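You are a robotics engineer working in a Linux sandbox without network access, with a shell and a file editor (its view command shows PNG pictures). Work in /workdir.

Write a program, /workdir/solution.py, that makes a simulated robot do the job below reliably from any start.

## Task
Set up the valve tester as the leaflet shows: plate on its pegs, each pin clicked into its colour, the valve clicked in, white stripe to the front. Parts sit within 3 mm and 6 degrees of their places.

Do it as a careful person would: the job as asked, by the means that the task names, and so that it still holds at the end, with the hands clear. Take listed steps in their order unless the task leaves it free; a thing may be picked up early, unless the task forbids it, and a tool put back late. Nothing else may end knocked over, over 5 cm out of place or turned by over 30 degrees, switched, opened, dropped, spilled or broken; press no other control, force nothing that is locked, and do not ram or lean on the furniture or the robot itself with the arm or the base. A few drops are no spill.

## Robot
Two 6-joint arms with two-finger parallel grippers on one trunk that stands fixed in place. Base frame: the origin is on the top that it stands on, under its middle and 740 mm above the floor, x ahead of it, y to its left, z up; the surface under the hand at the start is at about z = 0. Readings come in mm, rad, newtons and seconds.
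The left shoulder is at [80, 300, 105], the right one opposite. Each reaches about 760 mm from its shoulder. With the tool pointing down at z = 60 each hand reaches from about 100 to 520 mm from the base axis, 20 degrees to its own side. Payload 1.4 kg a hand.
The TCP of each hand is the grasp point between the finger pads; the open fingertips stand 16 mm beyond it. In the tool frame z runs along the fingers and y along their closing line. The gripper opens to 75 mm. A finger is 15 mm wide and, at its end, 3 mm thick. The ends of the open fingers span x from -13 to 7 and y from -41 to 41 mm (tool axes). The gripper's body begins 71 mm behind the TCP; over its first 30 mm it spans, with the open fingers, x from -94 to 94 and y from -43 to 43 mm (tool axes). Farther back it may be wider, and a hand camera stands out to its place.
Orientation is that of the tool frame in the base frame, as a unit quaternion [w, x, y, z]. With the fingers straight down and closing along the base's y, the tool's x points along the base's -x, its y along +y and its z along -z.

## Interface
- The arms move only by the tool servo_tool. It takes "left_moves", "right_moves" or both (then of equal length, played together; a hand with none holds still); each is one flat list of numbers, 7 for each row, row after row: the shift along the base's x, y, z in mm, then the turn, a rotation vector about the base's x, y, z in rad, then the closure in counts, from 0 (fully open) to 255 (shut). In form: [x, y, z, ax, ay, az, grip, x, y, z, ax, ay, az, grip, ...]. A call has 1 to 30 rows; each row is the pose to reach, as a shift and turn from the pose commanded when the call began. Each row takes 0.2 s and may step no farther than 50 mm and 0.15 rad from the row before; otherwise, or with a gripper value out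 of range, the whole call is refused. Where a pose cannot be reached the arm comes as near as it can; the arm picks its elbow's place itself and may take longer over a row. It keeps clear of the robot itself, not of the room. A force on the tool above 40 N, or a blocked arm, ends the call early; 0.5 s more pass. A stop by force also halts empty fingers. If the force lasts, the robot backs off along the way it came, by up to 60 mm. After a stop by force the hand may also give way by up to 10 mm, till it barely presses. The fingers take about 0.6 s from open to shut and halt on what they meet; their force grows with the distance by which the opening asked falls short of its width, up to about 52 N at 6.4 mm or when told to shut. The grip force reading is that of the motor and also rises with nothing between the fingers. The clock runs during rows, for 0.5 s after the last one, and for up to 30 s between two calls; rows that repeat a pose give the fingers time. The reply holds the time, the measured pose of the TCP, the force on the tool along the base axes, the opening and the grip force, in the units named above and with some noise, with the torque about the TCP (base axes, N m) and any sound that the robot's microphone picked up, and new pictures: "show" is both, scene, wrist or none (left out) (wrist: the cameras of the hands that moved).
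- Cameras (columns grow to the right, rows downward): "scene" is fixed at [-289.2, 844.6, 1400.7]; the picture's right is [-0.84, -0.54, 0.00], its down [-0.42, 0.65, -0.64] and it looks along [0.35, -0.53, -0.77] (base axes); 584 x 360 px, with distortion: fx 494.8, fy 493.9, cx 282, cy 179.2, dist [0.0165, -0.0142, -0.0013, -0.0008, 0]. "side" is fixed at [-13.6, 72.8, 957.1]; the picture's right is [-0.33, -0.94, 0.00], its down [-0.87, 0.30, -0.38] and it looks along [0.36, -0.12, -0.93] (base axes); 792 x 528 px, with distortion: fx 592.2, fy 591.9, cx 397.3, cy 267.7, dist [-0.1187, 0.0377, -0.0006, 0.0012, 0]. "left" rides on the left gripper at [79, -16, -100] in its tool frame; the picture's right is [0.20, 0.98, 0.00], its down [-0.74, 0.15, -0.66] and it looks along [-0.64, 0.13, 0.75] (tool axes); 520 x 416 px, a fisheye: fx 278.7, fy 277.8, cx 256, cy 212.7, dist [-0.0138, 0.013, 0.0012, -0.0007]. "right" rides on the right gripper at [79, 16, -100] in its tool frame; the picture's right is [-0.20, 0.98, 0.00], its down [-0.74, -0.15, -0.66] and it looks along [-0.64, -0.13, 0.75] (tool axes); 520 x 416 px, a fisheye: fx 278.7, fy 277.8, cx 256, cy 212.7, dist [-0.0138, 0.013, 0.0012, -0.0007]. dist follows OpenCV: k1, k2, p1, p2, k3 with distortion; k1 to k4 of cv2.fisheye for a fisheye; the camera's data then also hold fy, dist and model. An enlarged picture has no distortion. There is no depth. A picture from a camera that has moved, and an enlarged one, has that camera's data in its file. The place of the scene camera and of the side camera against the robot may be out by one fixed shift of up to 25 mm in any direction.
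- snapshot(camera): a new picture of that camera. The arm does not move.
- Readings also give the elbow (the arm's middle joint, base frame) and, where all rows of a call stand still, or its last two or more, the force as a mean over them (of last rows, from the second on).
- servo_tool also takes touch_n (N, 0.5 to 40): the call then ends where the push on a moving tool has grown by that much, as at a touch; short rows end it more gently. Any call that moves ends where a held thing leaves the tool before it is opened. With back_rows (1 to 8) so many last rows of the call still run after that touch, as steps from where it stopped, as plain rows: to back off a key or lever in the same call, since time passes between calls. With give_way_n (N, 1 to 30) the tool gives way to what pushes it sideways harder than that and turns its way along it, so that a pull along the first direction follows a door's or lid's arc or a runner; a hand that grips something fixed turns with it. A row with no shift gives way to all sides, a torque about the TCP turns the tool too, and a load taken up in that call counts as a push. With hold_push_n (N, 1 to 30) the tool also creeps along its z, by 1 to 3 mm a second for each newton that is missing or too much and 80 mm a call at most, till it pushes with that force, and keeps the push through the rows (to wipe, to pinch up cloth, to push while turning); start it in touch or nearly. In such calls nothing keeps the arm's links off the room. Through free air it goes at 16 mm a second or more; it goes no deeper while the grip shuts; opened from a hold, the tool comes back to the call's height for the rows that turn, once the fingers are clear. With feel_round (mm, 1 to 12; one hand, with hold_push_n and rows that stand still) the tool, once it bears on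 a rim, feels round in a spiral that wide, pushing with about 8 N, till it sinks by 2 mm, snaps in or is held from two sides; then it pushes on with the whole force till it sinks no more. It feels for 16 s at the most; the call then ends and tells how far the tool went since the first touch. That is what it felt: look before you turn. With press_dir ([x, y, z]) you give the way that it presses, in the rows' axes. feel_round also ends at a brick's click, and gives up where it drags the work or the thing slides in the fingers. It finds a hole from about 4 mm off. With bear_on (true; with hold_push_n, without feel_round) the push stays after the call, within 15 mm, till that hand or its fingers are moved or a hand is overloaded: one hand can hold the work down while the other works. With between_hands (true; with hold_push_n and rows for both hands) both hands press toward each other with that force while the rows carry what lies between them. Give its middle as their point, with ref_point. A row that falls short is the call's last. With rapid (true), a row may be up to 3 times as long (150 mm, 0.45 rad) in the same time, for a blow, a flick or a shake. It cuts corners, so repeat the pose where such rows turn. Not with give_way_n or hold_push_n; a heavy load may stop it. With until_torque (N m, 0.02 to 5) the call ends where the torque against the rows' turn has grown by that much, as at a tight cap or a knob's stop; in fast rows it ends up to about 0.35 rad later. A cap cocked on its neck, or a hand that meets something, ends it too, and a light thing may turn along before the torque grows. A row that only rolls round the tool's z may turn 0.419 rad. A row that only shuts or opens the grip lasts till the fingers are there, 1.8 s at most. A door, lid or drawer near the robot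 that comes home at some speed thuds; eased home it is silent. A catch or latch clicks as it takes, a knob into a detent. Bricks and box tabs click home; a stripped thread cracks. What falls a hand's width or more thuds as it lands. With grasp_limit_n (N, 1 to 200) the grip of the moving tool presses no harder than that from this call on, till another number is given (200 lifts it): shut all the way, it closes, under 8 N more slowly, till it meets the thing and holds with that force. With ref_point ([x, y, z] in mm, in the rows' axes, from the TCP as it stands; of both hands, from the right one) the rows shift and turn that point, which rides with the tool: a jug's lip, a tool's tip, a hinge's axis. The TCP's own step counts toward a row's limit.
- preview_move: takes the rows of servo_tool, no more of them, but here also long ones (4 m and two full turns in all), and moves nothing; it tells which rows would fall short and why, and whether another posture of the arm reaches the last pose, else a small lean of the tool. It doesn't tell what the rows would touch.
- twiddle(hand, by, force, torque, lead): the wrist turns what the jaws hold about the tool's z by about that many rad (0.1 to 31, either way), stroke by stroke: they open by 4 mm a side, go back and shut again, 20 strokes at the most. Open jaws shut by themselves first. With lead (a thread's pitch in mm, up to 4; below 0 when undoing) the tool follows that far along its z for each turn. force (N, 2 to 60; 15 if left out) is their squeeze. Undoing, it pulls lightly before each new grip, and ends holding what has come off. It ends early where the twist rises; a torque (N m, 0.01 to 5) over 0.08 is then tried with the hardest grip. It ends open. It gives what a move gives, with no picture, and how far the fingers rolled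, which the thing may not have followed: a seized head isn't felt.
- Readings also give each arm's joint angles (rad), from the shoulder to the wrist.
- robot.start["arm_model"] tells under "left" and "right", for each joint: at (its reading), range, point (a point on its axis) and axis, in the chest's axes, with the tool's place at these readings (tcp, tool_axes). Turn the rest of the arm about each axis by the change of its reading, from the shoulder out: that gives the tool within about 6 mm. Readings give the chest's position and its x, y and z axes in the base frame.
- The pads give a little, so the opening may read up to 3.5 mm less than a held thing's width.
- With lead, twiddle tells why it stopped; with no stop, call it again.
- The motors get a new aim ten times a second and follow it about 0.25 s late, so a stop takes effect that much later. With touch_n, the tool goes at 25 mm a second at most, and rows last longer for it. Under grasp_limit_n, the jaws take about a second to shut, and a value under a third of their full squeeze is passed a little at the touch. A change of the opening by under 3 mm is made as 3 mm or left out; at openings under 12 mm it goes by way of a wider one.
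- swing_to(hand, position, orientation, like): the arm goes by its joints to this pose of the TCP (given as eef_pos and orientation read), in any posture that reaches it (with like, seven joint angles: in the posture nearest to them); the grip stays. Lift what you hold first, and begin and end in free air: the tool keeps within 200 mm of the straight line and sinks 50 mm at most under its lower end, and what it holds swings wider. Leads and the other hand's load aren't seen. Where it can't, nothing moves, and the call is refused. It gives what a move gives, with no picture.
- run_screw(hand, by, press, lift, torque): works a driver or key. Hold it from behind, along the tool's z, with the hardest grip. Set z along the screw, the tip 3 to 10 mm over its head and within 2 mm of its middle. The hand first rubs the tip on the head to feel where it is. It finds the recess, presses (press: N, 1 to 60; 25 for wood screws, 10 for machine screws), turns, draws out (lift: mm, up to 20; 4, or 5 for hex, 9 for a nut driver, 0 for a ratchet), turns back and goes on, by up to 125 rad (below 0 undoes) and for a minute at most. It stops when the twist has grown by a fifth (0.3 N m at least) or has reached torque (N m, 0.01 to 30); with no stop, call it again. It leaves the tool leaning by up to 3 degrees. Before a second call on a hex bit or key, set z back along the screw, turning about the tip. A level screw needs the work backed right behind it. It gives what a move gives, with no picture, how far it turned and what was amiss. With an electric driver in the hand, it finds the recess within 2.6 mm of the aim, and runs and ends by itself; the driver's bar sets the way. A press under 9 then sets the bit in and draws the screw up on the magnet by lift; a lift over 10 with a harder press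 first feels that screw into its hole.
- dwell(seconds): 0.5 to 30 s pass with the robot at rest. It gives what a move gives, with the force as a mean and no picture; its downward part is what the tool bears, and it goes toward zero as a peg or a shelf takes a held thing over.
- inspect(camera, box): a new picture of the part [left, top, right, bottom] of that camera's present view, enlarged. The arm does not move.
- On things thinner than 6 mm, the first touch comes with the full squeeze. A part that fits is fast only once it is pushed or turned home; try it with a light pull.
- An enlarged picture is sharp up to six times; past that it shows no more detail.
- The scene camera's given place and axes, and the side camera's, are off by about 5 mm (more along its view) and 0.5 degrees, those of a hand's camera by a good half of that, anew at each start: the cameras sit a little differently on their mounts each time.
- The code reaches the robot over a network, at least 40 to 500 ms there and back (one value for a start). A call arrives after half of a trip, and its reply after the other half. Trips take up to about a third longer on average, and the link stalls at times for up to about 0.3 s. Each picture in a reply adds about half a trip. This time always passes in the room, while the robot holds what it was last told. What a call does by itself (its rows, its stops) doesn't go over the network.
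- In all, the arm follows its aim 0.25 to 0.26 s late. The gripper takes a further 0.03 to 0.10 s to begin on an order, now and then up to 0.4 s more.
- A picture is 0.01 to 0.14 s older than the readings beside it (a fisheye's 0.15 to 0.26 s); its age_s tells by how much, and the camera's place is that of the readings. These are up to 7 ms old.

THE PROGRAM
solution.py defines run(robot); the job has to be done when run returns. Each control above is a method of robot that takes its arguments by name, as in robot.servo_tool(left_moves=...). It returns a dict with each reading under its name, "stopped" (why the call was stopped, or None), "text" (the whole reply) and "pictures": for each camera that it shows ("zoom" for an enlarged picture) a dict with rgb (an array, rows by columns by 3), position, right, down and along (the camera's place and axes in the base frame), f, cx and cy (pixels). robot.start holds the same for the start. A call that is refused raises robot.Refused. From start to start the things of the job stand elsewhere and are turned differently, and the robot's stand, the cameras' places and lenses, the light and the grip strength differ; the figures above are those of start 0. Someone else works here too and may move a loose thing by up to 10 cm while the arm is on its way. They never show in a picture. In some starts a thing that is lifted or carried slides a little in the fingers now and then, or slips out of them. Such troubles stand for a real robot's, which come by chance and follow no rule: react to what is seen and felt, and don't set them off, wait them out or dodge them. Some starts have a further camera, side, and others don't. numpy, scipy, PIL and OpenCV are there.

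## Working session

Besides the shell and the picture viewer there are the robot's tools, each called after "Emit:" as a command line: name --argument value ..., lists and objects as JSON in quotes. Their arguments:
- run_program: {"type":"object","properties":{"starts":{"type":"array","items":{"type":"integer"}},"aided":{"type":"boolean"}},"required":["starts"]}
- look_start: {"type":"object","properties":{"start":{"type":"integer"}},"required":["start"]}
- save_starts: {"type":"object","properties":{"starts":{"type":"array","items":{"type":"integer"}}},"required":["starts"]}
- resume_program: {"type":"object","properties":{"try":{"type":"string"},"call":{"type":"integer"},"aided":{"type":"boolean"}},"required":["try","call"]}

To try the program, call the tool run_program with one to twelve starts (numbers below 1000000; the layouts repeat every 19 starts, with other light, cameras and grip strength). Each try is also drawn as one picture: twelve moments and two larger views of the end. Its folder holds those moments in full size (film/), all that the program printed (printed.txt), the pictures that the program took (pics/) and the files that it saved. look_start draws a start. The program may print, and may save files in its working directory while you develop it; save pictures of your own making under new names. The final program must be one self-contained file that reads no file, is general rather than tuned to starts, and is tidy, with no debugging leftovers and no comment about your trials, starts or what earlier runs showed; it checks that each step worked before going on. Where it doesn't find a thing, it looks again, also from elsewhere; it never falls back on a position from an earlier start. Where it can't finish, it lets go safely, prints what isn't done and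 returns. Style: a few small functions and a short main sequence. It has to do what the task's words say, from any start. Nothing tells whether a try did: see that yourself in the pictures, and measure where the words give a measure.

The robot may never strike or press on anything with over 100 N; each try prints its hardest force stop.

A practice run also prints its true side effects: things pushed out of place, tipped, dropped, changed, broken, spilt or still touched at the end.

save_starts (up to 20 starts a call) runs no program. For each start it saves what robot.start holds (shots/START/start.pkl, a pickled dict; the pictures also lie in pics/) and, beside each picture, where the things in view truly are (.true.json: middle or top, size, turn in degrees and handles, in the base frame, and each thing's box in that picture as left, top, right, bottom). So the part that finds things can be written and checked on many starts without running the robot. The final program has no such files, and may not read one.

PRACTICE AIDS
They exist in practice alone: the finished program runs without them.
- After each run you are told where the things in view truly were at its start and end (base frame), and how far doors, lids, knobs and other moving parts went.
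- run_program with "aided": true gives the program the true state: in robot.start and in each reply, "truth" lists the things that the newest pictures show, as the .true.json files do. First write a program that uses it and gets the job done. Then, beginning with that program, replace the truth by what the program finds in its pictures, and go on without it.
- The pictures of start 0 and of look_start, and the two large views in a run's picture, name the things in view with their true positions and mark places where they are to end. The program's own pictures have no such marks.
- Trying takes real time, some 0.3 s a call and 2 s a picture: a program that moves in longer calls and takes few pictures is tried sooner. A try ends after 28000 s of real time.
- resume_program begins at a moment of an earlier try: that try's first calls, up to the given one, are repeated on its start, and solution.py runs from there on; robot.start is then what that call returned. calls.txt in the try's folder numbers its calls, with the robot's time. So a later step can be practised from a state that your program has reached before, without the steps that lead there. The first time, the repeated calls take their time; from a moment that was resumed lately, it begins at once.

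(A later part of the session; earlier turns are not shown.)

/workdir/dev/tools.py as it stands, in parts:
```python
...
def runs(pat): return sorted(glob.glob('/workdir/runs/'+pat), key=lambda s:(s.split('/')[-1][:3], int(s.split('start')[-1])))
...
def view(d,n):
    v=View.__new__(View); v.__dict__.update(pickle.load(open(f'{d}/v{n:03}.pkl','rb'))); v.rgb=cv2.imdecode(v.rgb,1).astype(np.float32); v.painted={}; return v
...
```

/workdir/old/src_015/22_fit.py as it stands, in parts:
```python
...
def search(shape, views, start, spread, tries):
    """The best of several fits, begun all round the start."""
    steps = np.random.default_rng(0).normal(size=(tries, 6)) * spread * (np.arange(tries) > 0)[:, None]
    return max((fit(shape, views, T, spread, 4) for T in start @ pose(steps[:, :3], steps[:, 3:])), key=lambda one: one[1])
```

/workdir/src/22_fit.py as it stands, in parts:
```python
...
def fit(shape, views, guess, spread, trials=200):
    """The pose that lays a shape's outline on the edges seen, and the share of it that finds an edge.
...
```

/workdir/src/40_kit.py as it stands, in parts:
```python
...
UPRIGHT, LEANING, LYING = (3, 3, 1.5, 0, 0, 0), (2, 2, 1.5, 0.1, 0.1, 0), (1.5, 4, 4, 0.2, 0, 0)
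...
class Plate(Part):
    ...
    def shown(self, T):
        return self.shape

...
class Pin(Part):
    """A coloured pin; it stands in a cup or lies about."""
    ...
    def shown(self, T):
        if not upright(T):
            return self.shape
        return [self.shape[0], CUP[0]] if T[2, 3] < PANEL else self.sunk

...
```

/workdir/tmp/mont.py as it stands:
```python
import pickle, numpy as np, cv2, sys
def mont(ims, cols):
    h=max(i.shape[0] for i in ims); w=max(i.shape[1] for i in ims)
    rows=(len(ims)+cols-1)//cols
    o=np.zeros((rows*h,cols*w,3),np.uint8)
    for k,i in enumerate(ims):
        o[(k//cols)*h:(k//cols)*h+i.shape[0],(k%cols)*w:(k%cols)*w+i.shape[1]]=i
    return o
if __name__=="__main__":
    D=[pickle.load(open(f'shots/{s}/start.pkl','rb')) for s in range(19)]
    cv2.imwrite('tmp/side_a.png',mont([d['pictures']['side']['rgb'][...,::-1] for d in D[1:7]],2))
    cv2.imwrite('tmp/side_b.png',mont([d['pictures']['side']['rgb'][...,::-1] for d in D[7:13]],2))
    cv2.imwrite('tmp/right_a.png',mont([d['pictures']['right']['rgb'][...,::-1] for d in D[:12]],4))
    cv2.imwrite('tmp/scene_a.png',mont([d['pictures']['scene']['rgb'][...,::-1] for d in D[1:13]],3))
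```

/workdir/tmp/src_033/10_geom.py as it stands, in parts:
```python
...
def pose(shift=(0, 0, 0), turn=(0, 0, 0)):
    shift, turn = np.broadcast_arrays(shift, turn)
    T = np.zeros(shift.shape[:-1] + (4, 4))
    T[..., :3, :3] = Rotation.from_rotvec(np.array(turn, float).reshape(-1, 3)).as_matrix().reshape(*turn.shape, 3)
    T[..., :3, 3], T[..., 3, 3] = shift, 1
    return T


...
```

```bash
cd /workdir && cat src/80_skills.py src/70_plan.py src/22_fit.py; cat dev/tools.py dev/harness.py; cat tmp/edh.py; cat mk.sh
```

```text
# ---------------------------------------------------------------- handling

def pick(bench, arm, part, grip):
    """Comes down on a part, looking again on the way, grips it and lifts it."""
    bench.park(bench.other(arm))
    arm.set_opening(part.opening)
    bench.go(arm, raised(part.pose @ grip, LIFT + 8))
    seen = [look_again(arm, part, grip, height) for height in (LIFT - 4, 14)]
    if not any(seen) and bench.setbacks < 3:      # later on, it is rather hidden from this side than gone
        raise Trouble(f"the {part.name} is not where it was")
    arm.settle(part.pose @ grip)
    arm.load, arm.held, part.origin = part, seated(inv(arm.tool()) @ part.pose), part.pose
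    arm.set_opening(0, grasp_limit_n=200 if upright(part.pose) else 20)
    check_hold(arm)
    arm.line(raised(arm.tool(), LIFT + 8), 6)
    arm.set_opening(0, grasp_limit_n=200)
    check_hold(arm)


def look_again(arm, part, grip, height):
    """From so high over the grip, puts the part's pose right; tells whether the part is seen."""
    arm.settle(raised(part.pose @ grip, height))
    view = arm.look(apply(part.pose, (0, 0, part.middle)), part.size + 5)
    seen, score = fit(part.shown(part.pose), [view], part.pose, np.multiply(part.spread(part.pose), 0.6), 400)
    if score > part.faintest:
        part.pose = seen
    return score > part.faintest


def check_hold(arm):
    if not 1.5 < arm.width() < arm.load.thickness + 2:
        part, arm.load = arm.load, None
        arm.set_opening(part.opening)
        raise Trouble(f"the {part.name} is not between the fingers")


def let_go(bench, arm):
    """Opens as wide as there is room for, and draws the fingers back before they rise."""
    part, solids = arm.load, bench.solids()
    widths = arm.width() + part.opening - part.thickness + np.array([2, 6, 10, 14])
    arm.set_opening(max(widths, key=lambda w: min(clearance(arm.tool(), finger_balls(w), solids), 3) + w / 10))
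    arm.load, part.pose = None, arm.tool() @ arm.held
    arm.line(arm.tool() @ pose(-14 * Z), 4)
    arm.line(raised(arm.tool(), LIFT), 6)


def lay_down(bench, arm, rest):
    """Puts the held part down in a pose of rest."""
    if isinstance(arm.load, Valve) and upright(rest):      # its holder is too narrow to be met blindly
        arm.load.aim_at_holder(bench, heading_of(rest[:, 0]) + np.array([-10, 0, 10]) * DEG)
        return insert(bench, arm, arm.load)
    tool = rest @ inv(arm.held)
    bench.go(arm, raised(tool, LIFT))
    check_hold(arm)
    arm.lower(raised(tool, 8))
    arm.lower(raised(tool, -2), landing=True)
    let_go(bench, arm)


def look_at_goal(arm, part):
    return arm.look(place(part.target) + (part.height + part.depth) / 2 * Z, part.size + 12)


def take_bearings(bench, arm, part):
    """A view of the part's place and what is over it; unless it is too flat, the marks there put the arm right."""
    view = look_at_goal(arm, part)
    if arm.fix is None or unit(place(view.camera) - place(part.target))[2] > np.sin(13 * DEG):
        seen = part.tester_in(view, bench.tester, 6 if arm.fix is None else 1.5)
        if seen is not None:
            fix = bench.tester @ inv(seen)
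            arm.fix, view.camera = fix if arm.fix is None else fix @ arm.fix, fix @ view.camera
    if arm.fix is None:
        raise Trouble(f"the {arm.side} camera does not make out the place of the {part.name}")
    return view


def measure(bench, arm, part):
    """Sees where the held part is, which may have slid in the fingers; returns its shift and turn from its goal."""
    check_hold(arm)
    views = [take_bearings(bench, one, part) for one in (bench.other(arm), arm)[:part.cameras]]
    holes = (-np.inf, -np.inf, -change(part.target, arm.tool() @ arm.held)[2])
    shape = [(apply(arm.held, np.maximum(corners, holes)), paint) for corners, paint in part.exposed]
    seen, score = best(fit(shape, views, arm.tool(), np.multiply(part.in_hand, scale), 600) for scale in (0.4, 1))
    if score < 0.25:
        raise Trouble(f"the {part.name} is not to be made out in the fingers")
    part.pose = seen @ arm.held
    arm.held = inv(arm.tool()) @ part.pose
    return change(part.target, part.pose)


def line_up(bench, arm, part):
    """Brings the held part to just over its holes."""
    hover = raised(part.target, part.depth + 3)
    arm.lower(raised(hover, 9) @ inv(arm.held))
    measure(bench, arm, part)
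    for _ in range(6):
        arm.lower(hover @ inv(arm.held))
        off = measure(bench, arm, part)
        aside = length(off[:2]) + part.size * abs(off[5]) * (len(part.spins) == 1)
        if aside < 1.2 and length(off[3:5]) < 2 * DEG or off[2] < part.depth - 4:
            return
        arm.hop(pose(0.3 * off[:3] * (1, 1, 0)) @ hover @ inv(arm.held))


def high_over(arm, part):
    """The tool pose that holds the part well over its place, as high as the joints allow."""
    tools = raised(part.target @ inv(arm.held), part.depth + np.array([45, 36, 27, 18, 11]))
    return tools[np.minimum(arm.margin(tools), 0.07).argmax()]


def bring_over(bench, arm, part):
    """Sets the other hand's camera to watch the part's place, and carries the part there."""
    goals, ease = homing(bench, arm, part, inv(arm.held)[None])
    if ease.max() == -np.inf:
        raise Trouble(f"the {part.name} cannot reach its place in this grip")
    part.target, watcher = goals[ease.argmax()], bench.other(arm)
    low, high = part.target @ inv(arm.held), high_over(arm, part)
    own_eye = place(low @ arm.mount())
    bench.watch(watcher, place(part.target), part.elevation, 220 + part.size, part, [own_eye], (low, high))
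    take_bearings(bench, watcher, part)
    bench.go(arm, high)
    if part.cameras == 2:
        take_bearings(bench, arm, part)


def insert(bench, arm, part):
    """Guides the held part into its holes and lets go of it there.

    A hand that comes from above pushes it home; one that holds it from the side only makes it stand.
    """
    bring_over(bench, arm, part)
    arm.snapped = False
    for _ in range(4):
        line_up(bench, arm, part)
        if part.seat + arm.lower(raised(part.target, part.seat) @ inv(arm.held), landing=True) < part.depth - 4:
            from_above = arm.tool()[2, 2] < -np.cos(52 * DEG)
            arm.push(part.pushes if from_above else np.minimum(part.pushes[:1], 7))
            if arm.snapped or measure(bench, arm, part)[2] < part.stands:
                return let_go(bench, arm)
        arm.line(high_over(arm, part), 4)
    raise Trouble(f"the {part.name} does not find its way in")


def in_place(bench, arm, part):
    """Tells whether the part, now let go, is seen in its place, and has clicked if it has to."""
    views = [look_at_goal(one, part) for one in (bench.other(arm), arm)[:part.cameras]]
    spread, looser = np.array([(1.5, 1.5, 2, 0.02, 0.02, 0.03), (0.1, 0.1, 0, 0.004, 0.004, 0)])
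    part.pose, score = best(fit(part.shown(part.target), views, raised(part.target, proud), spread + proud * looser)
                            for proud in (0, 5, 10, 15))
    off = change(part.target, part.pose)
    near = length(off[:2]) < 2.8 + arm.snapped and off[2] < 1.5 + 2 * arm.snapped and length(off[3:]) < 5.5 * DEG
    return score > part.least and near and (arm.snapped or not part.clicks)

# ---------------------------------------------------------------- choosing grips

LIFT = 30


def comfort(arm, poses, opening, solids, least_room=1):
    """How well the hand can come down to each pose, 3 at best; minus infinity where it cannot."""
    flat, balls = poses.reshape(-1, 4, 4), arm.balls(opening)
    margin = np.minimum(arm.margin(flat), arm.margin(raised(flat, LIFT)))
    lowest = flat[:, 2, 3] + (flat[:, 2, :3] @ balls[:, :3].T - balls[:, 3]).min(-1)
    room = np.where((margin > 0.07) & (lowest > np.minimum(flat[:, 2, 3] - FINGER_TIP, BOARD) - 1), 6.0, -np.inf)
    for height in (0, 8, 18, LIFT):
        free = room > least_room
        room[free] = np.minimum(room[free], clearance(raised(flat[free], height), balls, solids))
    ease = np.where(room > least_room, room / 3 + ramp(margin, 0, 0.35), -np.inf)
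    ease[room > least_room] -= 2 * ramp(clearance(flat[room > least_room], balls, arm.body), 55, 0)
    return ease.reshape(poses.shape[:-2])


def picking(bench, arm, part, least_room):
    """The grips in which the arm can take a part, and how well it gets there with the part in its camera's view."""
    grips, liking = part.grips(part.pose)
    solids = [(raised(middle, -5 * (middle[2, 3] + sizes[2] < part.pose[2, 3])), sizes)
              for middle, sizes in bench.solids(part)]      # what bears the part is no hindrance
    liking = liking + comfort(arm, part.pose @ grips, part.opening, solids, least_room) + bench.whim(len(grips))
    possible = [index for index in np.flatnonzero(np.isfinite(liking)) if arm.reaches(part.pose @ grips[index])]
    grips, liking = grips[possible], liking[possible]
    if possible:
        eyes = place(raised(part.pose @ grips, 15) @ arm.mount())
        seen = in_sight(eyes[:, None], apply(part.pose, np.outer((2, 12, 22), Z)) + 3 * Z, solids).mean(1)
        squeezed = part.pose @ grips @ seated(inv(grips))
        liking += 4 * seen * ramp(unit(eyes - place(part.pose))[:, 2], 0, 0.45)
        liking += np.minimum(clearance(squeezed, part.balls, solids), 0)
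    return grips, liking


def homing(bench, arm, part, grips):
    """The part's possible goal poses, and for each grip how well each can be reached and watched."""
    goals, solids = bench.tester @ part.goal @ rot(Z, part.spins), bench.solids(part)
    tools = goals @ grips[:, None]
    ease = comfort(arm, tools, part.opening, solids) + bench.whim(len(goals))
    possible = np.isfinite(ease)
    eyes = place(raised(tools[possible], part.depth) @ arm.mount())
    steepness = unit(eyes - place(goals[0]))[:, 2]
    watched = (steepness < np.cos(32 * DEG)) & in_sight(eyes, place(goals[0]) + 3 * Z, solids)
    headroom = ramp(arm.margin(raised(tools[possible], part.depth + 45)), 0, 0.12)
    ease[possible] += np.where(watched, ramp(steepness, 0, 0.3) + 2 * headroom - 2, -np.inf)
    return goals, ease


def resting_places(bench, arm, part):
    """Free places on the board, first those where the part can best be taken in a grip that serves for its goal."""
    x, y, heading = every(np.arange(-80, 150, 25), np.sign(arm.base[1]) * np.arange(160, 350, 25), HEADINGS)
    rests, solids = part.resting(apply(bench.tester, np.c_[x, y, 0 * x]) * (1, 1, 0), heading), bench.solids(part)
    on_board = abs(apply(inv(bench.tester) @ rests, part.balls[:, :3])[..., :2] - (32, 0)) < (128, 358)
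    rests = rests[on_board.all((1, 2)) & (clearance(rests, part.balls, solids) > 14)]
    if not len(rests):
        return
    grips, liking = part.grips(rests[0])
    liking = liking + homing(bench, arm, part, grips)[1].max(1)
    next_grips = grips[np.argsort(-liking)[:np.clip(np.isfinite(liking).sum(), 1, 12)]]
    tools = rests[:, None] @ next_grips
    ease = comfort(arm, tools, part.opening + 14, solids) - 2 * ramp(length(place(tools) - arm.base), 230, 130)
    liking = ease.max(1).clip(-5) + bench.whim(len(rests)) - length(place(rests) - place(part.pose)) / 200
    for index in np.argsort(-liking)[:300]:
        if arm.reaches(tools[index, ease[index].argmax()], spare=18):
            yield rests[index]


def plan(bench, part):
    """The arm, its grip, and a place to lay the part down first if no grip serves for the goal as well."""
    hides_the_jacks = isinstance(part, Plate) and part.pose[2, 3] > PANEL
    for least_room in (2.5, 0.5, -2):
        choices = []
        for arm in bench.nearest_arms(place(part.pose)):
            grips, picks = picking(bench, arm, part, least_room)
            if len(grips):
                holds = inv(seated(inv(grips)))
                both = np.where(part.firm(holds), picks + homing(bench, arm, part, holds)[1].max(1), -np.inf)
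                if np.isfinite(both).any() and not hides_the_jacks:
                    return arm, grips[both.argmax()], None
                choices.append((arm, grips, holds, picks))
        for arm, grips, holds, picks in choices:
            for rest in resting_places(bench, arm, part):
                both = 2 * picks + comfort(arm, rest @ holds, part.opening, bench.solids(part))
                if np.isfinite(both).any() and arm.reaches(rest @ holds[both.argmax()]):
                    return arm, grips[both.argmax()], rest
    raise Trouble(f"no grip reaches the {part.name}")

# ---------------------------------------------------------------- fitting shapes to pictures
# A shape is a list of convex pieces, each as its corners and its paint (or None).

def lathe(profile, at=(0, 0)):
    """Corners of a round piece from its (radius, height) pairs."""
    angles = np.arange(0, 360, 10) * DEG
    return np.array([(at[0] + r * np.cos(a), at[1] + r * np.sin(a), z) for r, z in profile for a in angles])


def brick(*spans):
    return every(*spans).T


def best(fits):
    """Of several (pose, score) pairs, the one with the highest score."""
    return max(fits, key=lambda one: one[1], default=(None, 0))


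def outline(corners, eye):
    """Points along a piece's outline as seen from the eye, and unit steps out of it across the view."""
    sight = unit(corners.mean(0) - eye)
    right = unit(np.cross(sight, (0.6, 0.48, 0.64)))
    rays = (corners - eye) / ((corners - eye) @ sight)[:, None]
    flat = 300 * rays @ np.c_[right, np.cross(sight, right)]
    loop = cv2.convexHull(flat.astype(np.float32), returnPoints=False).ravel()
    loop = np.r_[loop, loop[0]]
    along = np.r_[0, np.cumsum(length(np.diff(flat[loop], axis=0)) + 1e-6)]
    count = int(np.clip(along[-1] / 2, 24, 80))
    places = np.interp((np.arange(count) + 0.5) / count * along[-1], along, np.arange(len(loop)))
    first = places.astype(int)
    a, b = corners[loop[first]], corners[loop[first + 1]]
    points = a + (b - a) * (places - first)[:, None]
    return points, unit(np.cross(b - a, points - eye))


def contrast(one, other):
    return np.nan_to_num(length((one - other) / (one + other + 50)))


def likeness(shape, view, poses, width):
    """For many poses near the first: whether a border lies within the width of each outline point."""
    found = []
    for corners, paint in shape:
        points, out = outline(corners, apply(inv(poses[0]), place(view.camera)))
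        inward = np.minimum(width, ((points - corners.mean(0)) * out).sum(1, keepdims=True))
        inner, within = view.sample(apply(poses, points - inward * out), paint)
        outer, beyond = view.sample(apply(poses, points + width * out), paint)
        jump = contrast(inner, outer)
        found.append(within * (1 - 0.7 * beyond * bool(paint)) * jump**2 / (jump**2 + 0.1**2))
    return np.hstack(found)


def edges(shape, view, T, offsets):
    """For each outline point: how it moves across with the pose, and how clear an edge lies at each offset."""
    eye = apply(inv(T), place(view.camera))
    stride = int(round(max(1.2 * length(eye) / view.f / (offsets[1] - offsets[0]), 1)))
< truncated lines 300-308 >
...(0, 0), (stride, stride)))
        peaks = at(jump * (jump >= maximum_filter1d(jump, 2 * stride + 1)), 0)
        suits = np.maximum(at(suits, -2), at(suits, -3)) * (1 - 0.5 * at(suits, 2) * bool(paint))
        levers.append(np.c_[out, np.cross(points, out)])
        clearness.append(suits * peaks**2 / (peaks**2 + 0.04**2))
    return np.vstack(levers), np.vstack(clearness)


def rough_fit(shape, views, guess, spread, trials):
    """The step from a guess, out of many drawn by chance, that brings the outline nearest to the borders seen."""
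    chance, step, coarsest = np.random.default_rng(0), np.zeros(6), min(spread[:3].max(), 3)
    for scale, width in ((1, 0.73 * coarsest), (0.55, coarsest / 2), (0.25, coarsest / 3)):
        steps = step + chance.normal(size=(trials, 6)) * spread * scale * (np.arange(trials) > 0)[:, None]
        scores = np.hstack([likeness(shape, view, guess @ pose(steps[:, :3], steps[:, 3:]), width) for view in views])
        step = steps[np.argmax(scores.mean(1) - 0.003 * ((steps / spread)**2).sum(1))]
    return step


def fit(shape, views, guess, spread, trials=200):
    """The pose that lays a shape's outline on the edges seen, and the share of it that finds an edge.

    The spread tells how far the guess may be out, along and about its own axes.
    """
    spread = np.maximum(spread, 1e-6)
    step = rough_fit(shape, views, guess, spread, trials)
    finest = max(1.0, *(4 * length(place(view.camera) - place(guess)) / view.f for view in views))
    for reach in np.geomspace(max(min(spread[:3].max(), 3), finest), finest, 3):
        offsets, T, move = np.linspace(-reach, reach, 61), guess @ pose(step[:3], step[3:]), np.zeros(6)
        levers, clearness = map(np.vstack, zip(*(edges(shape, view, T, offsets) for view in views)))
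        for width in reach * np.array([0.25, 0.2, 0.15, 0.12, 0.1, 0.1]):
            pull = clearness * np.exp(-0.5 * ((offsets - (levers @ move)[:, None]) / width)**2)
            targets, weights = pull @ offsets / (pull.sum(1) + 1e-9), pull.max(1) / (4 * width)**2
            move = np.linalg.solve(levers.T * weights @ levers + np.diag(spread**-2),
                                   levers.T * weights @ targets - step / spread**2)
        step = step + move
    close = abs(offsets - (levers @ move)[:, None]) < 0.2 + reach / 4
    return guess @ pose(step[:3], step[3:]), (clearness * close).max(1).mean()
import glob,pickle,sys,os
sys.path.insert(0,'/workdir/tmp')
from mont import mont
exec(''.join(open(f).read() for f in sorted(glob.glob('/workdir/src/*.py'))))
np.set_printoptions(precision=2, suppress=True, linewidth=170)
def unpack(d):
    v=View.__new__(View); v.__dict__.update(d); v.rgb=v.rgb.astype(np.float32); return v
def load(f): return unpack(pickle.load(open(f,'rb')))
def ortho(v,T,x0,x1,y0,y1,s,step=10,gain=1):
    u,w=np.meshgrid(np.arange(x0,x1,1/s),np.arange(y0,y1,1/s))
    im=np.nan_to_num(v.sample(apply(T,np.stack([u,w,0*u],-1)))[0])
    im=np.clip(im*gain,0,255).astype(np.uint8)[...,::-1].copy(); o=im.copy()
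    for x in range(int(np.ceil(x0/step))*step,int(x1),step):
        cv2.line(o,(int((x-x0)*s),0),(int((x-x0)*s),9999),(255,255,255),1); cv2.putText(im,str(x),(int((x-x0)*s)+1,10),0,.35,(0,255,255))
    for y in range(int(np.ceil(y0/step))*step,int(y1),step):
        cv2.line(o,(0,int((y-y0)*s)),(9999,int((y-y0)*s)),(255,255,255),1); cv2.putText(im,str(y),(0,int((y-y0)*s)-2),0,.35,(0,255,255))
    return cv2.addWeighted(im,.7,o,.3,0)
def plane(o,a,b):
    T=np.eye(4); T[:3,0]=a; T[:3,1]=b; T[:3,2]=np.cross(a,b); T[:3,3]=o; return T
def runs(pat): return sorted(glob.glob('/workdir/runs/'+pat), key=lambda s:(s.split('/')[-1][:3], int(s.split('start')[-1])))
class Rb: pass
def cal(d):
    c=pickle.load(open(d+'/cal.pkl','rb')); rb=Rb(); rb.start=pickle.load(open(d+'/start.pkl','rb'))
    arms={s:Arm(rb,s) for s in ('left','right')}
    for a,e in zip(arms.values(),c['errors']): a.errors=e
    tr={t['name']:t for t in rb.start['truth']}
    return arms,c,tr
def reload(d,name,arms):
    v=load(f'{d}/{name}.pkl'); a=arms[v.side]; v.tool=a.true_pose(a.joints(v.reading)); v.camera=v.tool@a.mount(); return v
def overlay(v,items,crop=None,gain=1,size=None):
    im=np.clip(np.nan_to_num(v.rgb)*gain,0,255).astype(np.uint8)[...,::-1].copy(); k=1; o=np.zeros(2)
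    if crop is not None:
        c=v.project(np.array(crop[0],float)); r=crop[1]*v.f/np.linalg.norm(v.camera[:3,3]-crop[0]); size=size or 520; k=size/2/r; o=c-r
        im=cv2.warpAffine(im,np.array([[k,0,-o[0]*k],[0,k,-o[1]*k]]),(size,size),flags=cv2.INTER_CUBIC)
    for j,(shape,T) in enumerate(items):
        eye=apply(inv(T),v.camera[:3,3])
        for corners,_ in shape:
            p,out=outline(corners,eye)
            for u in (v.project(apply(T,p))-o)*k: cv2.circle(im,(int(u[0]*16),int(u[1]*16)),16,[(255,0,255),(0,255,0),(255,255,0)][j%3],-1,cv2.LINE_AA,4)
    return im
def true_pose(T,tr,name):
    tc=np.array(tr['card valve tester']['centre']); t=tr[name]
    return T@pose(np.array(t['centre'])-(tc[0]-35,tc[1],BLOCK_TOP),Z*(t['yaw']+90)*DEG)
def tune(build,params,cases,steps,rounds=3):
    """cases: [views,T,spread]; coordinate search on the fit score"""
    params=dict(params)
    def total(p,upd=False):
        s=0
        for c in cases:
            T,sc=fit(build(p,*c[3:]),c[0],c[1],c[2],1.5); s+=sc
            if upd: c[1]=T
        return s/len(cases)
    for r in range(rounds):
        total(params,True)
        for k,st in steps.items():
            ds=np.array([-2,-1,0,1,2])*st/1.6**r
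            sc=np.array([total({**params,k:params[k]+d}) for d in ds]); w=np.exp((sc-sc.max())/(.25*np.ptp(sc)+1e-9)); params[k]=round(float(params[k]+w@ds/w.sum()),2)
        print(params,round(total(params),3),flush=True)
    return params

def state(d,name):
    s=pickle.load(open(f'{d}/{name}.pkl','rb')); rb=Rb(); rb.start=pickle.load(open(d+'/start.pkl','rb')); b=Bench(rb)
    b.tester,b.cups,b.done=s['tester'],s['cups'],[b.parts[i] for i in s['done']]
    for p,T,G in zip(b.parts,s['poses'],s['targets']): p.pose,p.target=T,G
    for a,e in zip(b.arms,s['arms']): a.errors,a.fix,a.held,a.load=e['errors'],e.get('fix'),e['held'],None if e['load'] is None else b.parts[e['load']]
    Arm.latest=s['latest']; return b,s
def view(d,n):
    v=View.__new__(View); v.__dict__.update(pickle.load(open(f'{d}/v{n:03}.pkl','rb'))); v.rgb=cv2.imdecode(v.rgb,1).astype(np.float32); v.painted={}; return v
def fits(d):
    f=open(d+'/fits.pkl','rb'); out=[]
    while True:
        try: out.append(pickle.load(f))
        except EOFError: return out

import pickle as _pk, time as _time, traceback as _tb, sys as _sys
np.set_printoptions(precision=1, suppress=True, linewidth=200)
_f = open('out.txt', 'w'); _N = [0, 0]; _S = {}
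D6 = np.array([1, 1, 1, 57.3, 57.3, 57.3])
def P(*a):
    print(f"[{_N[0]} {Arm.latest['time']:.0f}s]" if Arm.latest else '', *a, file=_f, flush=True)
def _overlay(v, items):
    im = np.nan_to_num(v.rgb).astype(np.uint8)[..., ::-1].copy()
    for j, (shape, T) in enumerate(items):
        eye = apply(inv(T), v.camera[:3, 3])
        for corners, _ in shape:
            for u in np.clip(v.project(apply(T, outline(corners, eye)[0])), -1000, 2000):
                cv2.circle(im, (int(u[0] * 16), int(u[1] * 16)), 14, [(255, 0, 255), (0, 255, 0)][j % 2], -1, cv2.LINE_AA, 4)
    return im
def _wrap(owner, name, after=None, before=None):
    get = (lambda: owner[name]) if isinstance(owner, dict) else (lambda: getattr(owner, name))
    try: f = get()
    except (KeyError, AttributeError): return
    def g(*a, **k):
        if before: before(*a, **k)
        t = _time.process_time(); r = f(*a, **k); _S['cpu'] = _time.process_time() - t
        if after: after(r, *a, **k)
        return r
    owner.__setitem__(name, g) if isinstance(owner, dict) else setattr(owner, name, g)
class _Robot:
    def __init__(self, r): self._r, self.start, self.Refused = r, r.start, r.Refused
    def __getattr__(self, name):
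        f = getattr(self._r, name)
        def g(**k):
            r = f(**k); _N[0] += 1
            if name != 'servo_tool' and (r.get('heard') or 'heard' in r['text']): P('  heard in', name, r.get('heard'), r['text'][:300])
            if name == 'servo_tool':
                side = 'left' if 'left_moves' in k else 'right'; m = np.reshape(k[side + '_moves'], (-1, 7))
                opts = {a: b for a, b in k.items() if not a.endswith('moves')}
                extra = {a[-30:]: b for a, b in r.items() if a not in self.start and b is not None and 'stops so' not in a and 'mean force' not in a and 'joints allow' not in a}
                if opts or r['stopped'] or extra or _S.get('loud') or m[-1, 6] != _S.get(side):
                    print(f"   [{_N[0]} {r['time']:.0f}s] {side[0]} n{len(m)}", m[-1, :3], opts or '', 'pos', np.array(r[side + '_eef_pos']), 'F', np.array(r[side + '_ft_force']),
                          'w', r[side + '_gripper_width'], r['stopped'] or '', extra or '', file=_f, flush=True)
                _S[side] = m[-1, 6]
            return r
        return g
def _looked(v, arm, point, radius):
    _N[1] += 1; v.n = _N[1]; v.side = arm.side; v.width = arm.width(); v.given = v.camera.copy()
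    d = dict(v.__dict__); d['rgb'] = cv2.imencode('.png', v.rgb.astype(np.uint8))[1]; _pk.dump(d, open(f'v{v.n:03}.pkl', 'wb'))
def _caller(n):
    f = _sys._getframe(n)
    while f.f_code.co_name.startswith('<') or f.f_code.co_name == 'best': f = f.f_back
    return f.f_code.co_name
def _fitted(r, shape, views, start, spread, trials=0):
    caller = _caller(3)
    if caller == 'sight_fingers':
        P('  fingers', views[0].side, views[0].n, f'{r[1]:.2f}', place(inv(start) @ r[0])); cv2.imwrite(f'o{views[0].n:03}.jpg', _overlay(views[0], [(shape, r[0])])); return
    if caller in ('spot', 'guesses', 'note', 'study', 'turn_to_stripe'): return
    if caller == 'tester_in' and r[1] <= getattr(views[0], 'top', 0): return
    if caller == 'tester_in': views[0].top = r[1]; start = _S['bench'].tester
    _pk.dump(dict(caller=caller, views=[(v.n, v.camera) for v in views], start=start, spread=spread, result=r, part=_S.get('part'), held=[a.held for a in _S['bench'].arms if a.load]), _log); _log.flush()
    if caller == 'tester_in': views[0].reg = f'{views[0].side[0]}{views[0].n} {r[1]:.2f} {change(start, r[0])[:3]}'; views[0].lm = shape, r[0]; return
    key = views[0].n
    if _S.get('key') == key and r[1] <= _S['score']: return
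    P(f'  fit {caller}', [getattr(v, 'reg', v.n) for v in views] if _S.get('key') != key else 'better', f'{r[1]:.2f}', 'moved', change(start, r[0]) * D6)
    _S.update(key=key, score=r[1])
    for v in views: cv2.imwrite(f'o{v.n:03}.jpg', _overlay(v, [(shape, r[0])] + ([(v.lm[0], _S['bench'].tester)] if hasattr(v, 'lm') else [])))
def _spotted(r, b, part, views, area, known, hints=()):
    T, sc = r
    if sc > 0.33 and (hints or _caller(4) == 'survey' or part.pose is None or length(place(T) - place(part.pose)) > 8):
        P(f'  {"STUDY" if hints else "seen"} {part.name} v{views[0].n} {sc:.2f}', place(T), 'z-axis', (T[:3, 2] * 100).round(), f'hd {np.degrees(heading_of(T[:, 0] if T[2, 2] > .7 else T[:, 2])):.0f}')
    if hints and T is not None:
        for v in views: cv2.imwrite(f'o{v.n:03}.jpg', _overlay(v, [(part.shown(T), T)] + [(CUP[1:], pose(c)) for c in b.cups]))
def _planned(r, bench, part):
    t = part.pose @ r[1]
    P(f'plan {part.name} {_S["cpu"]:.1f}s', r[0].side, 'tool z', (t[:3, 2] * 100).round(), 'x', (t[:3, 0] * 100).round(), 'grip', place(r[1]), 'rest', None if r[2] is None else place(r[2]))
_log = open('fits.pkl', 'wb'); _G = globals(); _fit = fit
_wrap(Arm, 'push', lambda *a: _S.update(loud=0), lambda *a: _S.update(loud=0)); _wrap(Arm, 'lower', lambda r, a, g, **k: r < 1.3 or P('     blocked at', change(g, a.tool())[:3]))
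_wrap(Arm, 'look', _looked); _wrap(_G, 'fit', _fitted); fit.__wrapped__ = _fit; _wrap(Bench, 'spot', _spotted); _wrap(_G, 'plan', _planned)
_wrap(_G, 'measure', lambda r, *a, **k: P('     off', r * D6))
_wrap(_G, 'install', None, lambda b, p: (_S.update(part=p.name, bench=b), P('=====', p.name)))
for _n in ('pick', 'insert', 'lay_down', 'let_go', 'line_up', 'back_off'): _wrap(_G, _n, None, lambda *a, _n=_n, **k: P('--', _n))
_wrap(_G, 'in_place', lambda r, b, a, p: P('inserted' if r else 'NOT HOME', 'snap' * a.snapped, change(p.target, p.pose) * D6))
_wrap(Valve, 'turn_to_stripe', lambda r, p, v: P('  stripe', v.n, r, np.degrees(heading_of(p.pose[:, 0])).round(), 'from', np.degrees(heading_of(place(p.pose) - place(v.camera))).round()))
_wrap(Arm, 'can_play', lambda r, a, s: r or P('     preview refuses', _caller(3)))
_wrap(Plate, 'tester_in', lambda r, p, v, t, reach: r is None or P('  jacks', v.n, change(t, r) * D6))
_wrap(Bench, 'survey', lambda r, b, region: P('survey', region, f'{_S["cpu"]:.1f}s cups', [tuple(c[:2].round().astype(int).tolist()) for c in b.cups]))
_wrap(Bench, 'find_tester', lambda r, b: (P('tester', place(b.tester), np.degrees(heading_of(b.tester[:, 0])).round(1)), _pk.dump(dict(T=b.tester, errors=[a.errors for a in b.arms]), open('cal.pkl', 'wb'))))
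def _dump(name):
    b = _S.get('bench')
    if b: _pk.dump(dict(tester=b.tester, cups=b.cups, poses=[p.pose for p in b.parts], targets=[p.target for p in b.parts], origins=[p.origin for p in b.parts], holder=b.parts[-1].holder, done=[b.parts.index(p) for p in b.done], go=_S.get('go'),
                        arms=[dict(errors=a.errors, fix=a.fix, held=a.held, load=a.load and b.parts.index(a.load)) for a in b.arms],
                        latest={k: v for k, v in Arm.latest.items() if k != 'pictures'}), open(f'{name}{_N[0]}.pkl', 'wb'))
_wrap(Bench, 'go', None, lambda b, a, g: _S.update(go=(a.side, g), bench=b)); _wrap(_G, 'plan', None, lambda *a: _dump('plan'))
Trouble.__init__ = lambda self, *a: (Exception.__init__(self, *a), P('TROUBLE', *a), _dump('trouble'))[0]
_install = install
def install(b, p):
    _bo = _G['back_off']
    def bo(b, put_back):
        if b.setbacks > 7: raise KeyError
        return _bo(b, put_back)
    _G['back_off'] = bo
    try: return _install(b, p)
    except KeyError:
        P('GAVE UP', p.name); _bo(b, True)
        if p.name == 'plate': raise Trouble('plate')
        if p.pose is None: p.pose = pose((0, 0, 2000))
        b.done.append(p)
    finally: _G['back_off'] = _bo
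_run = run
def run(robot):
    _pk.dump({k: v for k, v in robot.start.items()}, open('start.pkl', 'wb'))
    try: _run(_Robot(robot))
    except Trouble: pass
    except Exception: P('CRASH', _tb.format_exc())
    P('end; pictures', _N[1], 'cpu', round(_time.process_time()))
def sub(f,a,b):
    s=open(f).read(); assert s.count(a)==1,(f,a,s.count(a)); open(f,'w').write(s.replace(a,b))
A,K,B,P,S,M=('src/30_arm.py','src/40_kit.py','src/60_bench.py','src/70_plan.py','src/80_skills.py','src/90_main.py')
#!/bin/bash
cd /workdir; cat src/*.py "$@" > solution.py; python3 -m py_compile solution.py && wc -l solution.py
```

```bash
cd /workdir && grep -h "STUDY .* pin" runs/03[3-8]_start*/out.txt | grep "z-axis \[ *-\?0\. *-\?0\. *100\.\]" | sed 's/\[[0-9]* [0-9]*s\]//' | awk '{print $2,$5}' | sort | awk '{a[$1]=a[$1]" "$2} END{for(k in a){n=split(a[k],b," "); printf "%s n=%d:",k,n; for(i=1;i<=14&&i<=n;i++) printf " %s",b[i]; printf " ... median %s\n", b[int(n/2)]}}'; grep -n "STUDY black\|seen black\|TROUBLE\|survey\|look_again" runs/038_start212/out.txt | cut -c1-190 | sed -n 1,70p
```

```text
red n=58: 0.71 0.73 0.74 0.74 0.75 0.75 0.75 0.75 0.76 0.76 0.76 0.77 0.77 0.77 ... median 0.79
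yellow n=54: 0.67 0.67 0.69 0.69 0.70 0.70 0.70 0.70 0.70 0.71 0.71 0.71 0.71 0.71 ... median 0.72
black n=58: 0.43 0.47 0.48 0.49 0.50 0.66 0.67 0.67 0.69 0.72 0.72 0.72 0.72 0.72 ... median 0.76
green n=50: 0.69 0.69 0.70 0.70 0.70 0.70 0.71 0.71 0.71 0.71 0.71 0.71 0.71 0.71 ... median 0.72
blue n=53: 0.53 0.60 0.62 0.63 0.64 0.64 0.64 0.65 0.65 0.65 0.66 0.66 0.66 0.66 ... median 0.68
7:[38 71s] survey (30, 250) 8.9s cups []
12:[43 92s]   seen black pin v18 0.72 [ 289.8 -275.8   17. ] z-axis [-99. -13.  -0.] hd -172
14:[43 92s] survey (10, -240) 16.3s cups [(333, -233), (284, -206), (333, -183), (283, -158), (284, -257)]
20:[53 138s]   fit look_again [22] 0.94 moved [ 0.6 -5.   1.  -0.2 -0.4 -0.5]
21:[56 142s]   fit look_again [23] 0.92 moved [ 0.2 -0.1  0.1 -0.  -0.1  0. ]
43:[92 209s]   seen black pin v30 0.42 [ 282.5 -255.9   30.9] z-axis [ -0.  -0. 100.] hd 0
47:[100 230s]   fit look_again [32] 0.60 moved [-0.9  0.6 -0.5 -0.   0.   0. ]
48:[103 233s]   fit look_again [33] 0.56 moved [-0.3  1.2 -0.1 -0.   0.  -0. ]
71:[166 327s]   fit look_again [44] 0.85 moved [-0.8  2.4 -0.8 -0.   0.  -0. ]
72:[169 331s]   fit look_again [45] 0.82 moved [-0.   0.5  0.2 -0.   0.   0. ]
98:[227 430s]   fit look_again [60] 0.76 moved [-0.7  0.7 -0.2 -0.   0.   0. ]
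99:[230 433s]   fit look_again [61] 0.71 moved [-0.3 -0.4 -0.2 -0.   0.   0. ]
120:[285 518s]   fit look_again [72] 0.70 moved [-1.8  2.  -0.5 -0.   0.  -0. ]
121:[288 521s]   fit look_again [73] 0.59 moved [ 0.   0.   0.3 -0.  -0.   0. ]
142:[335 597s]   STUDY black pin v84 0.57 [ 287.7 -274.8   16.5] z-axis [-99. -14.  -0.] hd -172
147:[344 613s]   fit look_again [86] 0.01 moved [ 0.   0.1  0.  -0.  -0.   0.1]
148:[347 616s]   fit look_again [87] 0.01 moved [-0.2  0.5 -0.  -0.   0.   1. ]
149:[347 616s] TROUBLE the black pin is not where it was
152:[356 633s]   STUDY black pin v88 0.50 [ 282.9 -255.2   30.2] z-axis [ -0.  -0. 100.] hd -0
156:[380 648s]   fit look_again [90] 0.46 moved [-0.2  0.9 -0.2 -0.  -0.  -0. ]
157:[383 651s]   fit look_again [91] 0.46 moved [-0.4  0.7 -0.3 -0.  -0.   0. ]
160:[389 661s] TROUBLE the black pin is not between the fingers
163:[398 681s]   STUDY black pin v92 0.49 [ 283.4 -255.1   29. ] z-axis [ -0.   0. 100.] hd -0
167:[423 701s]   fit look_again [94] 0.45 moved [-0.5 -1.6  0.6 -0.  -0.   0. ]
168:[426 704s]   fit look_again [95] 0.45 moved [-0.2 -0.3  0.2 -0.   0.  -0. ]
171:[430 711s] TROUBLE the black pin is not between the fingers
174:[439 733s]   STUDY black pin v96 0.48 [ 282.9 -256.8   30. ] z-axis [ -0.   0. 100.] hd -0
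178:[463 751s]   fit look_again [98] 0.46 moved [-0.7  1.1 -0.3 -0.  -0.   0. ]
179:[466 754s]   fit look_again [99] 0.46 moved [-0.3 -0.1  0.1 -0.  -0.   0. ]
182:[470 761s] TROUBLE the black pin is not between the fingers
185:[479 780s]   STUDY black pin v100 0.47 [ 283.4 -257.2   29.9] z-axis [ -0.   0. 100.] hd -0
189:[503 795s]   fit look_again [102] 0.47 moved [ 0.4 -0.5  0.5 -0.  -0.  -0. ]
190:[506 798s]   fit look_again [103] 0.47 moved [ 0.1 -0.4  0.4  0.  -0.  -0. ]
193:[510 805s] TROUBLE the black pin is not between the fingers
196:[519 827s]   STUDY black pin v104 0.43 [ 281.7 -256.6   30.6] z-axis [ -0.   0. 100.] hd -0
198:[523 838s] survey (10, -240) 4.9s cups [(333, -231), (283, -256), (283, -206), (282, -156), (333, -181)]
199:[527 855s]   seen black pin v108 0.58 [ 377.2 -443.3    5.5] z-axis [-98. -20.  -0.] hd -169
201:[527 855s] survey (30, -400) 3.4s cups [(283, -206), (282, -156), (333, -181), (280, -262), (329, -238)]
202:[531 866s]   STUDY black pin v110 0.56 [ 373.8 -441.1    5. ] z-axis [-95. -30.  -0.] hd -163
206:[536 875s]   fit look_again [112] 0.61 moved [ 0.7  3.5  0.1 -0.   0.  -0.8]
207:[542 883s]   fit look_again [113] 0.62 moved [ 0.4  1.4 -0.  -0.   0.   0.2]
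225:[582 953s]   STUDY black pin v124 0.86 [291.4  11.1 103.6] z-axis [  0.   0. 100.] hd -1
229:[589 967s]   fit look_again [126] 0.81 moved [ 0.8  1.4  0.5  0.  -0.  -0. ]
230:[591 969s]   fit look_again [127] 0.78 moved [-0.5 -0.2  0.4  0.  -0.   0. ]
251:[638 1048s]   fit look_again [139] 0.61 moved [ 0.2  3.8 -0.7  0.4 -0.2  0.2]
252:[641 1052s]   fit look_again [140] 0.65 moved [-0.1  1.4 -0.6 -0.   0.2  0.2]
282:[706 1157s]   fit look_again [159] 0.66 moved [-0.7  2.7 -0.6 -0.2  0.6  0.2]
283:[709 1161s]   fit look_again [160] 0.63 moved [-0.5  0.5 -0.1 -0.   0.3  0.2]
```

```bash
cd /workdir && cat > tmp/b1.py <<'E'
exec(open('dev/tools.py').read())
import re
res={}
for d in runs('03[68]_start*'):
    for l in open(d+'/out.txt'):
        m=re.search(r'STUDY (\w+) pin v(\d+) ([\d.]+) \[(.*?)\] z-axis \[(.*?)\]',l)
        if not m: continue
        p=np.array(m[4].split(),float); z=np.array(m[5].split(),float)
        if z[2]<99 or p[2]>70: continue
        pin=Pin(m[1]); out=[]
        for n in (int(m[2]),int(m[2])+1):
            v=view(d,n); T,s=fit(pin.shown(pose(p)),[v],pose(p),UPRIGHT,100)
            out+= [s,fit(pin.shape[:1],[v],T,np.multiply(UPRIGHT,.3),50)[1], fit(pin.sunk[:1],[v],T,np.multiply(UPRIGHT,.3),50)[1]]
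        res.setdefault(m[1],[]).append((float(m[3]),*out,d[-8:],m[2]))
for k,r in res.items():
    print(k,len(r))
    for x in sorted(r,key=lambda x:max(x[2],x[5]))[:8]: print('  ',np.array(x[:7]),x[7:])
E
OMP_NUM_THREADS=1 python3 tmp/b1.py
```

```text
blue 16
   [0.63 0.64 0.6  0.7  0.62 0.62 0.53] ('start199', '34')
   [0.65 0.64 0.62 0.74 0.65 0.63 0.58] ('start212', '30')
   [0.64 0.64 0.63 0.73 0.64 0.58 0.56] ('start270', '31')
   [0.67 0.67 0.63 0.71 0.67 0.62 0.6 ] ('start274', '35')
   [0.68 0.67 0.63 0.72 0.67 0.62 0.69] ('start144', '30')
   [0.66 0.63 0.64 0.76 0.65 0.62 0.58] ('start216', '31')
   [0.64 0.64 0.64 0.69 0.63 0.59 0.57] ('start279', '30')
   [0.66 0.66 0.64 0.81 0.64 0.6  0.62] ('start273', '29')
red 19
   [0.75 0.76 0.76 0.68 0.75 0.8  0.8 ] ('start271', '42')
   [0.71 0.74 0.78 0.72 0.66 0.83 0.69] ('start279', '42')
   [0.79 0.8  0.82 0.78 0.78 0.84 0.78] ('start275', '44')
   [0.8  0.81 0.85 0.8  0.78 0.8  0.77] ('start215', '78')
   [0.77 0.76 0.83 0.82 0.78 0.85 0.71] ('start277', '41')
   [0.8  0.81 0.85 0.85 0.79 0.86 0.82] ('start281', '41')
   [0.79 0.8  0.86 0.82 0.81 0.83 0.76] ('start166', '41')
   [0.82 0.81 0.86 0.85 0.8  0.85 0.79] ('start227', '46')
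yellow 19
   [0.7  0.68 0.64 0.64 0.7  0.66 0.65] ('start200', '104')
   [0.72 0.71 0.69 0.68 0.72 0.68 0.66] ('start219', '94')
   [0.71 0.65 0.62 0.64 0.73 0.69 0.6 ] ('start144', '54')
   [0.7  0.66 0.64 0.64 0.72 0.69 0.67] ('start162', '97')
   [0.72 0.72 0.65 0.64 0.72 0.7  0.66] ('start271', '54')
   [0.72 0.71 0.66 0.66 0.72 0.7  0.66] ('start215', '90')
   [0.71 0.65 0.69 0.67 0.73 0.7  0.64] ('start276', '92')
   [0.67 0.61 0.6  0.53 0.7  0.71 0.55] ('start279', '54')
black 22
   [0.48 0.47 0.01 0.01 0.48 0.01 0.01] ('start212', '96')
   [0.43 0.42 0.03 0.03 0.44 0.02 0.02] ('start212', '104')
   [0.47 0.46 0.03 0.03 0.47 0.   0.  ] ('start212', '100')
   [0.49 0.5  0.04 0.04 0.48 0.03 0.03] ('start212', '92')
   [0.5  0.5  0.09 0.09 0.5  0.06 0.06] ('start212', '88')
   [0.66 0.69 0.64 0.64 0.6  0.6  0.6 ] ('start273', '97')
   [0.67 0.7  0.7  0.7  0.59 0.57 0.57] ('start216', '105')
   [0.73 0.73 0.75 0.75 0.7  0.67 0.67] ('start271', '78')
green 15
   [0.72 0.73 0.67 0.73 0.7  0.66 0.76] ('start271', '66')
   [0.7  0.72 0.68 0.82 0.64 0.62 0.64] ('start212', '70')
   [0.71 0.72 0.68 0.81 0.7  0.66 0.73] ('start215', '102')
   [0.69 0.7  0.68 0.81 0.67 0.65 0.66] ('start279', '66')
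   [0.71 0.72 0.68 0.72 0.7  0.61 0.57] ('start162', '109')
   [0.72 0.72 0.68 0.7  0.7  0.63 0.69] ('start200', '116')
   [0.7  0.7  0.68 0.74 0.66 0.66 0.7 ] ('start276', '104')
   [0.7  0.72 0.69 0.76 0.67 0.62 0.66] ('start273', '85')
```

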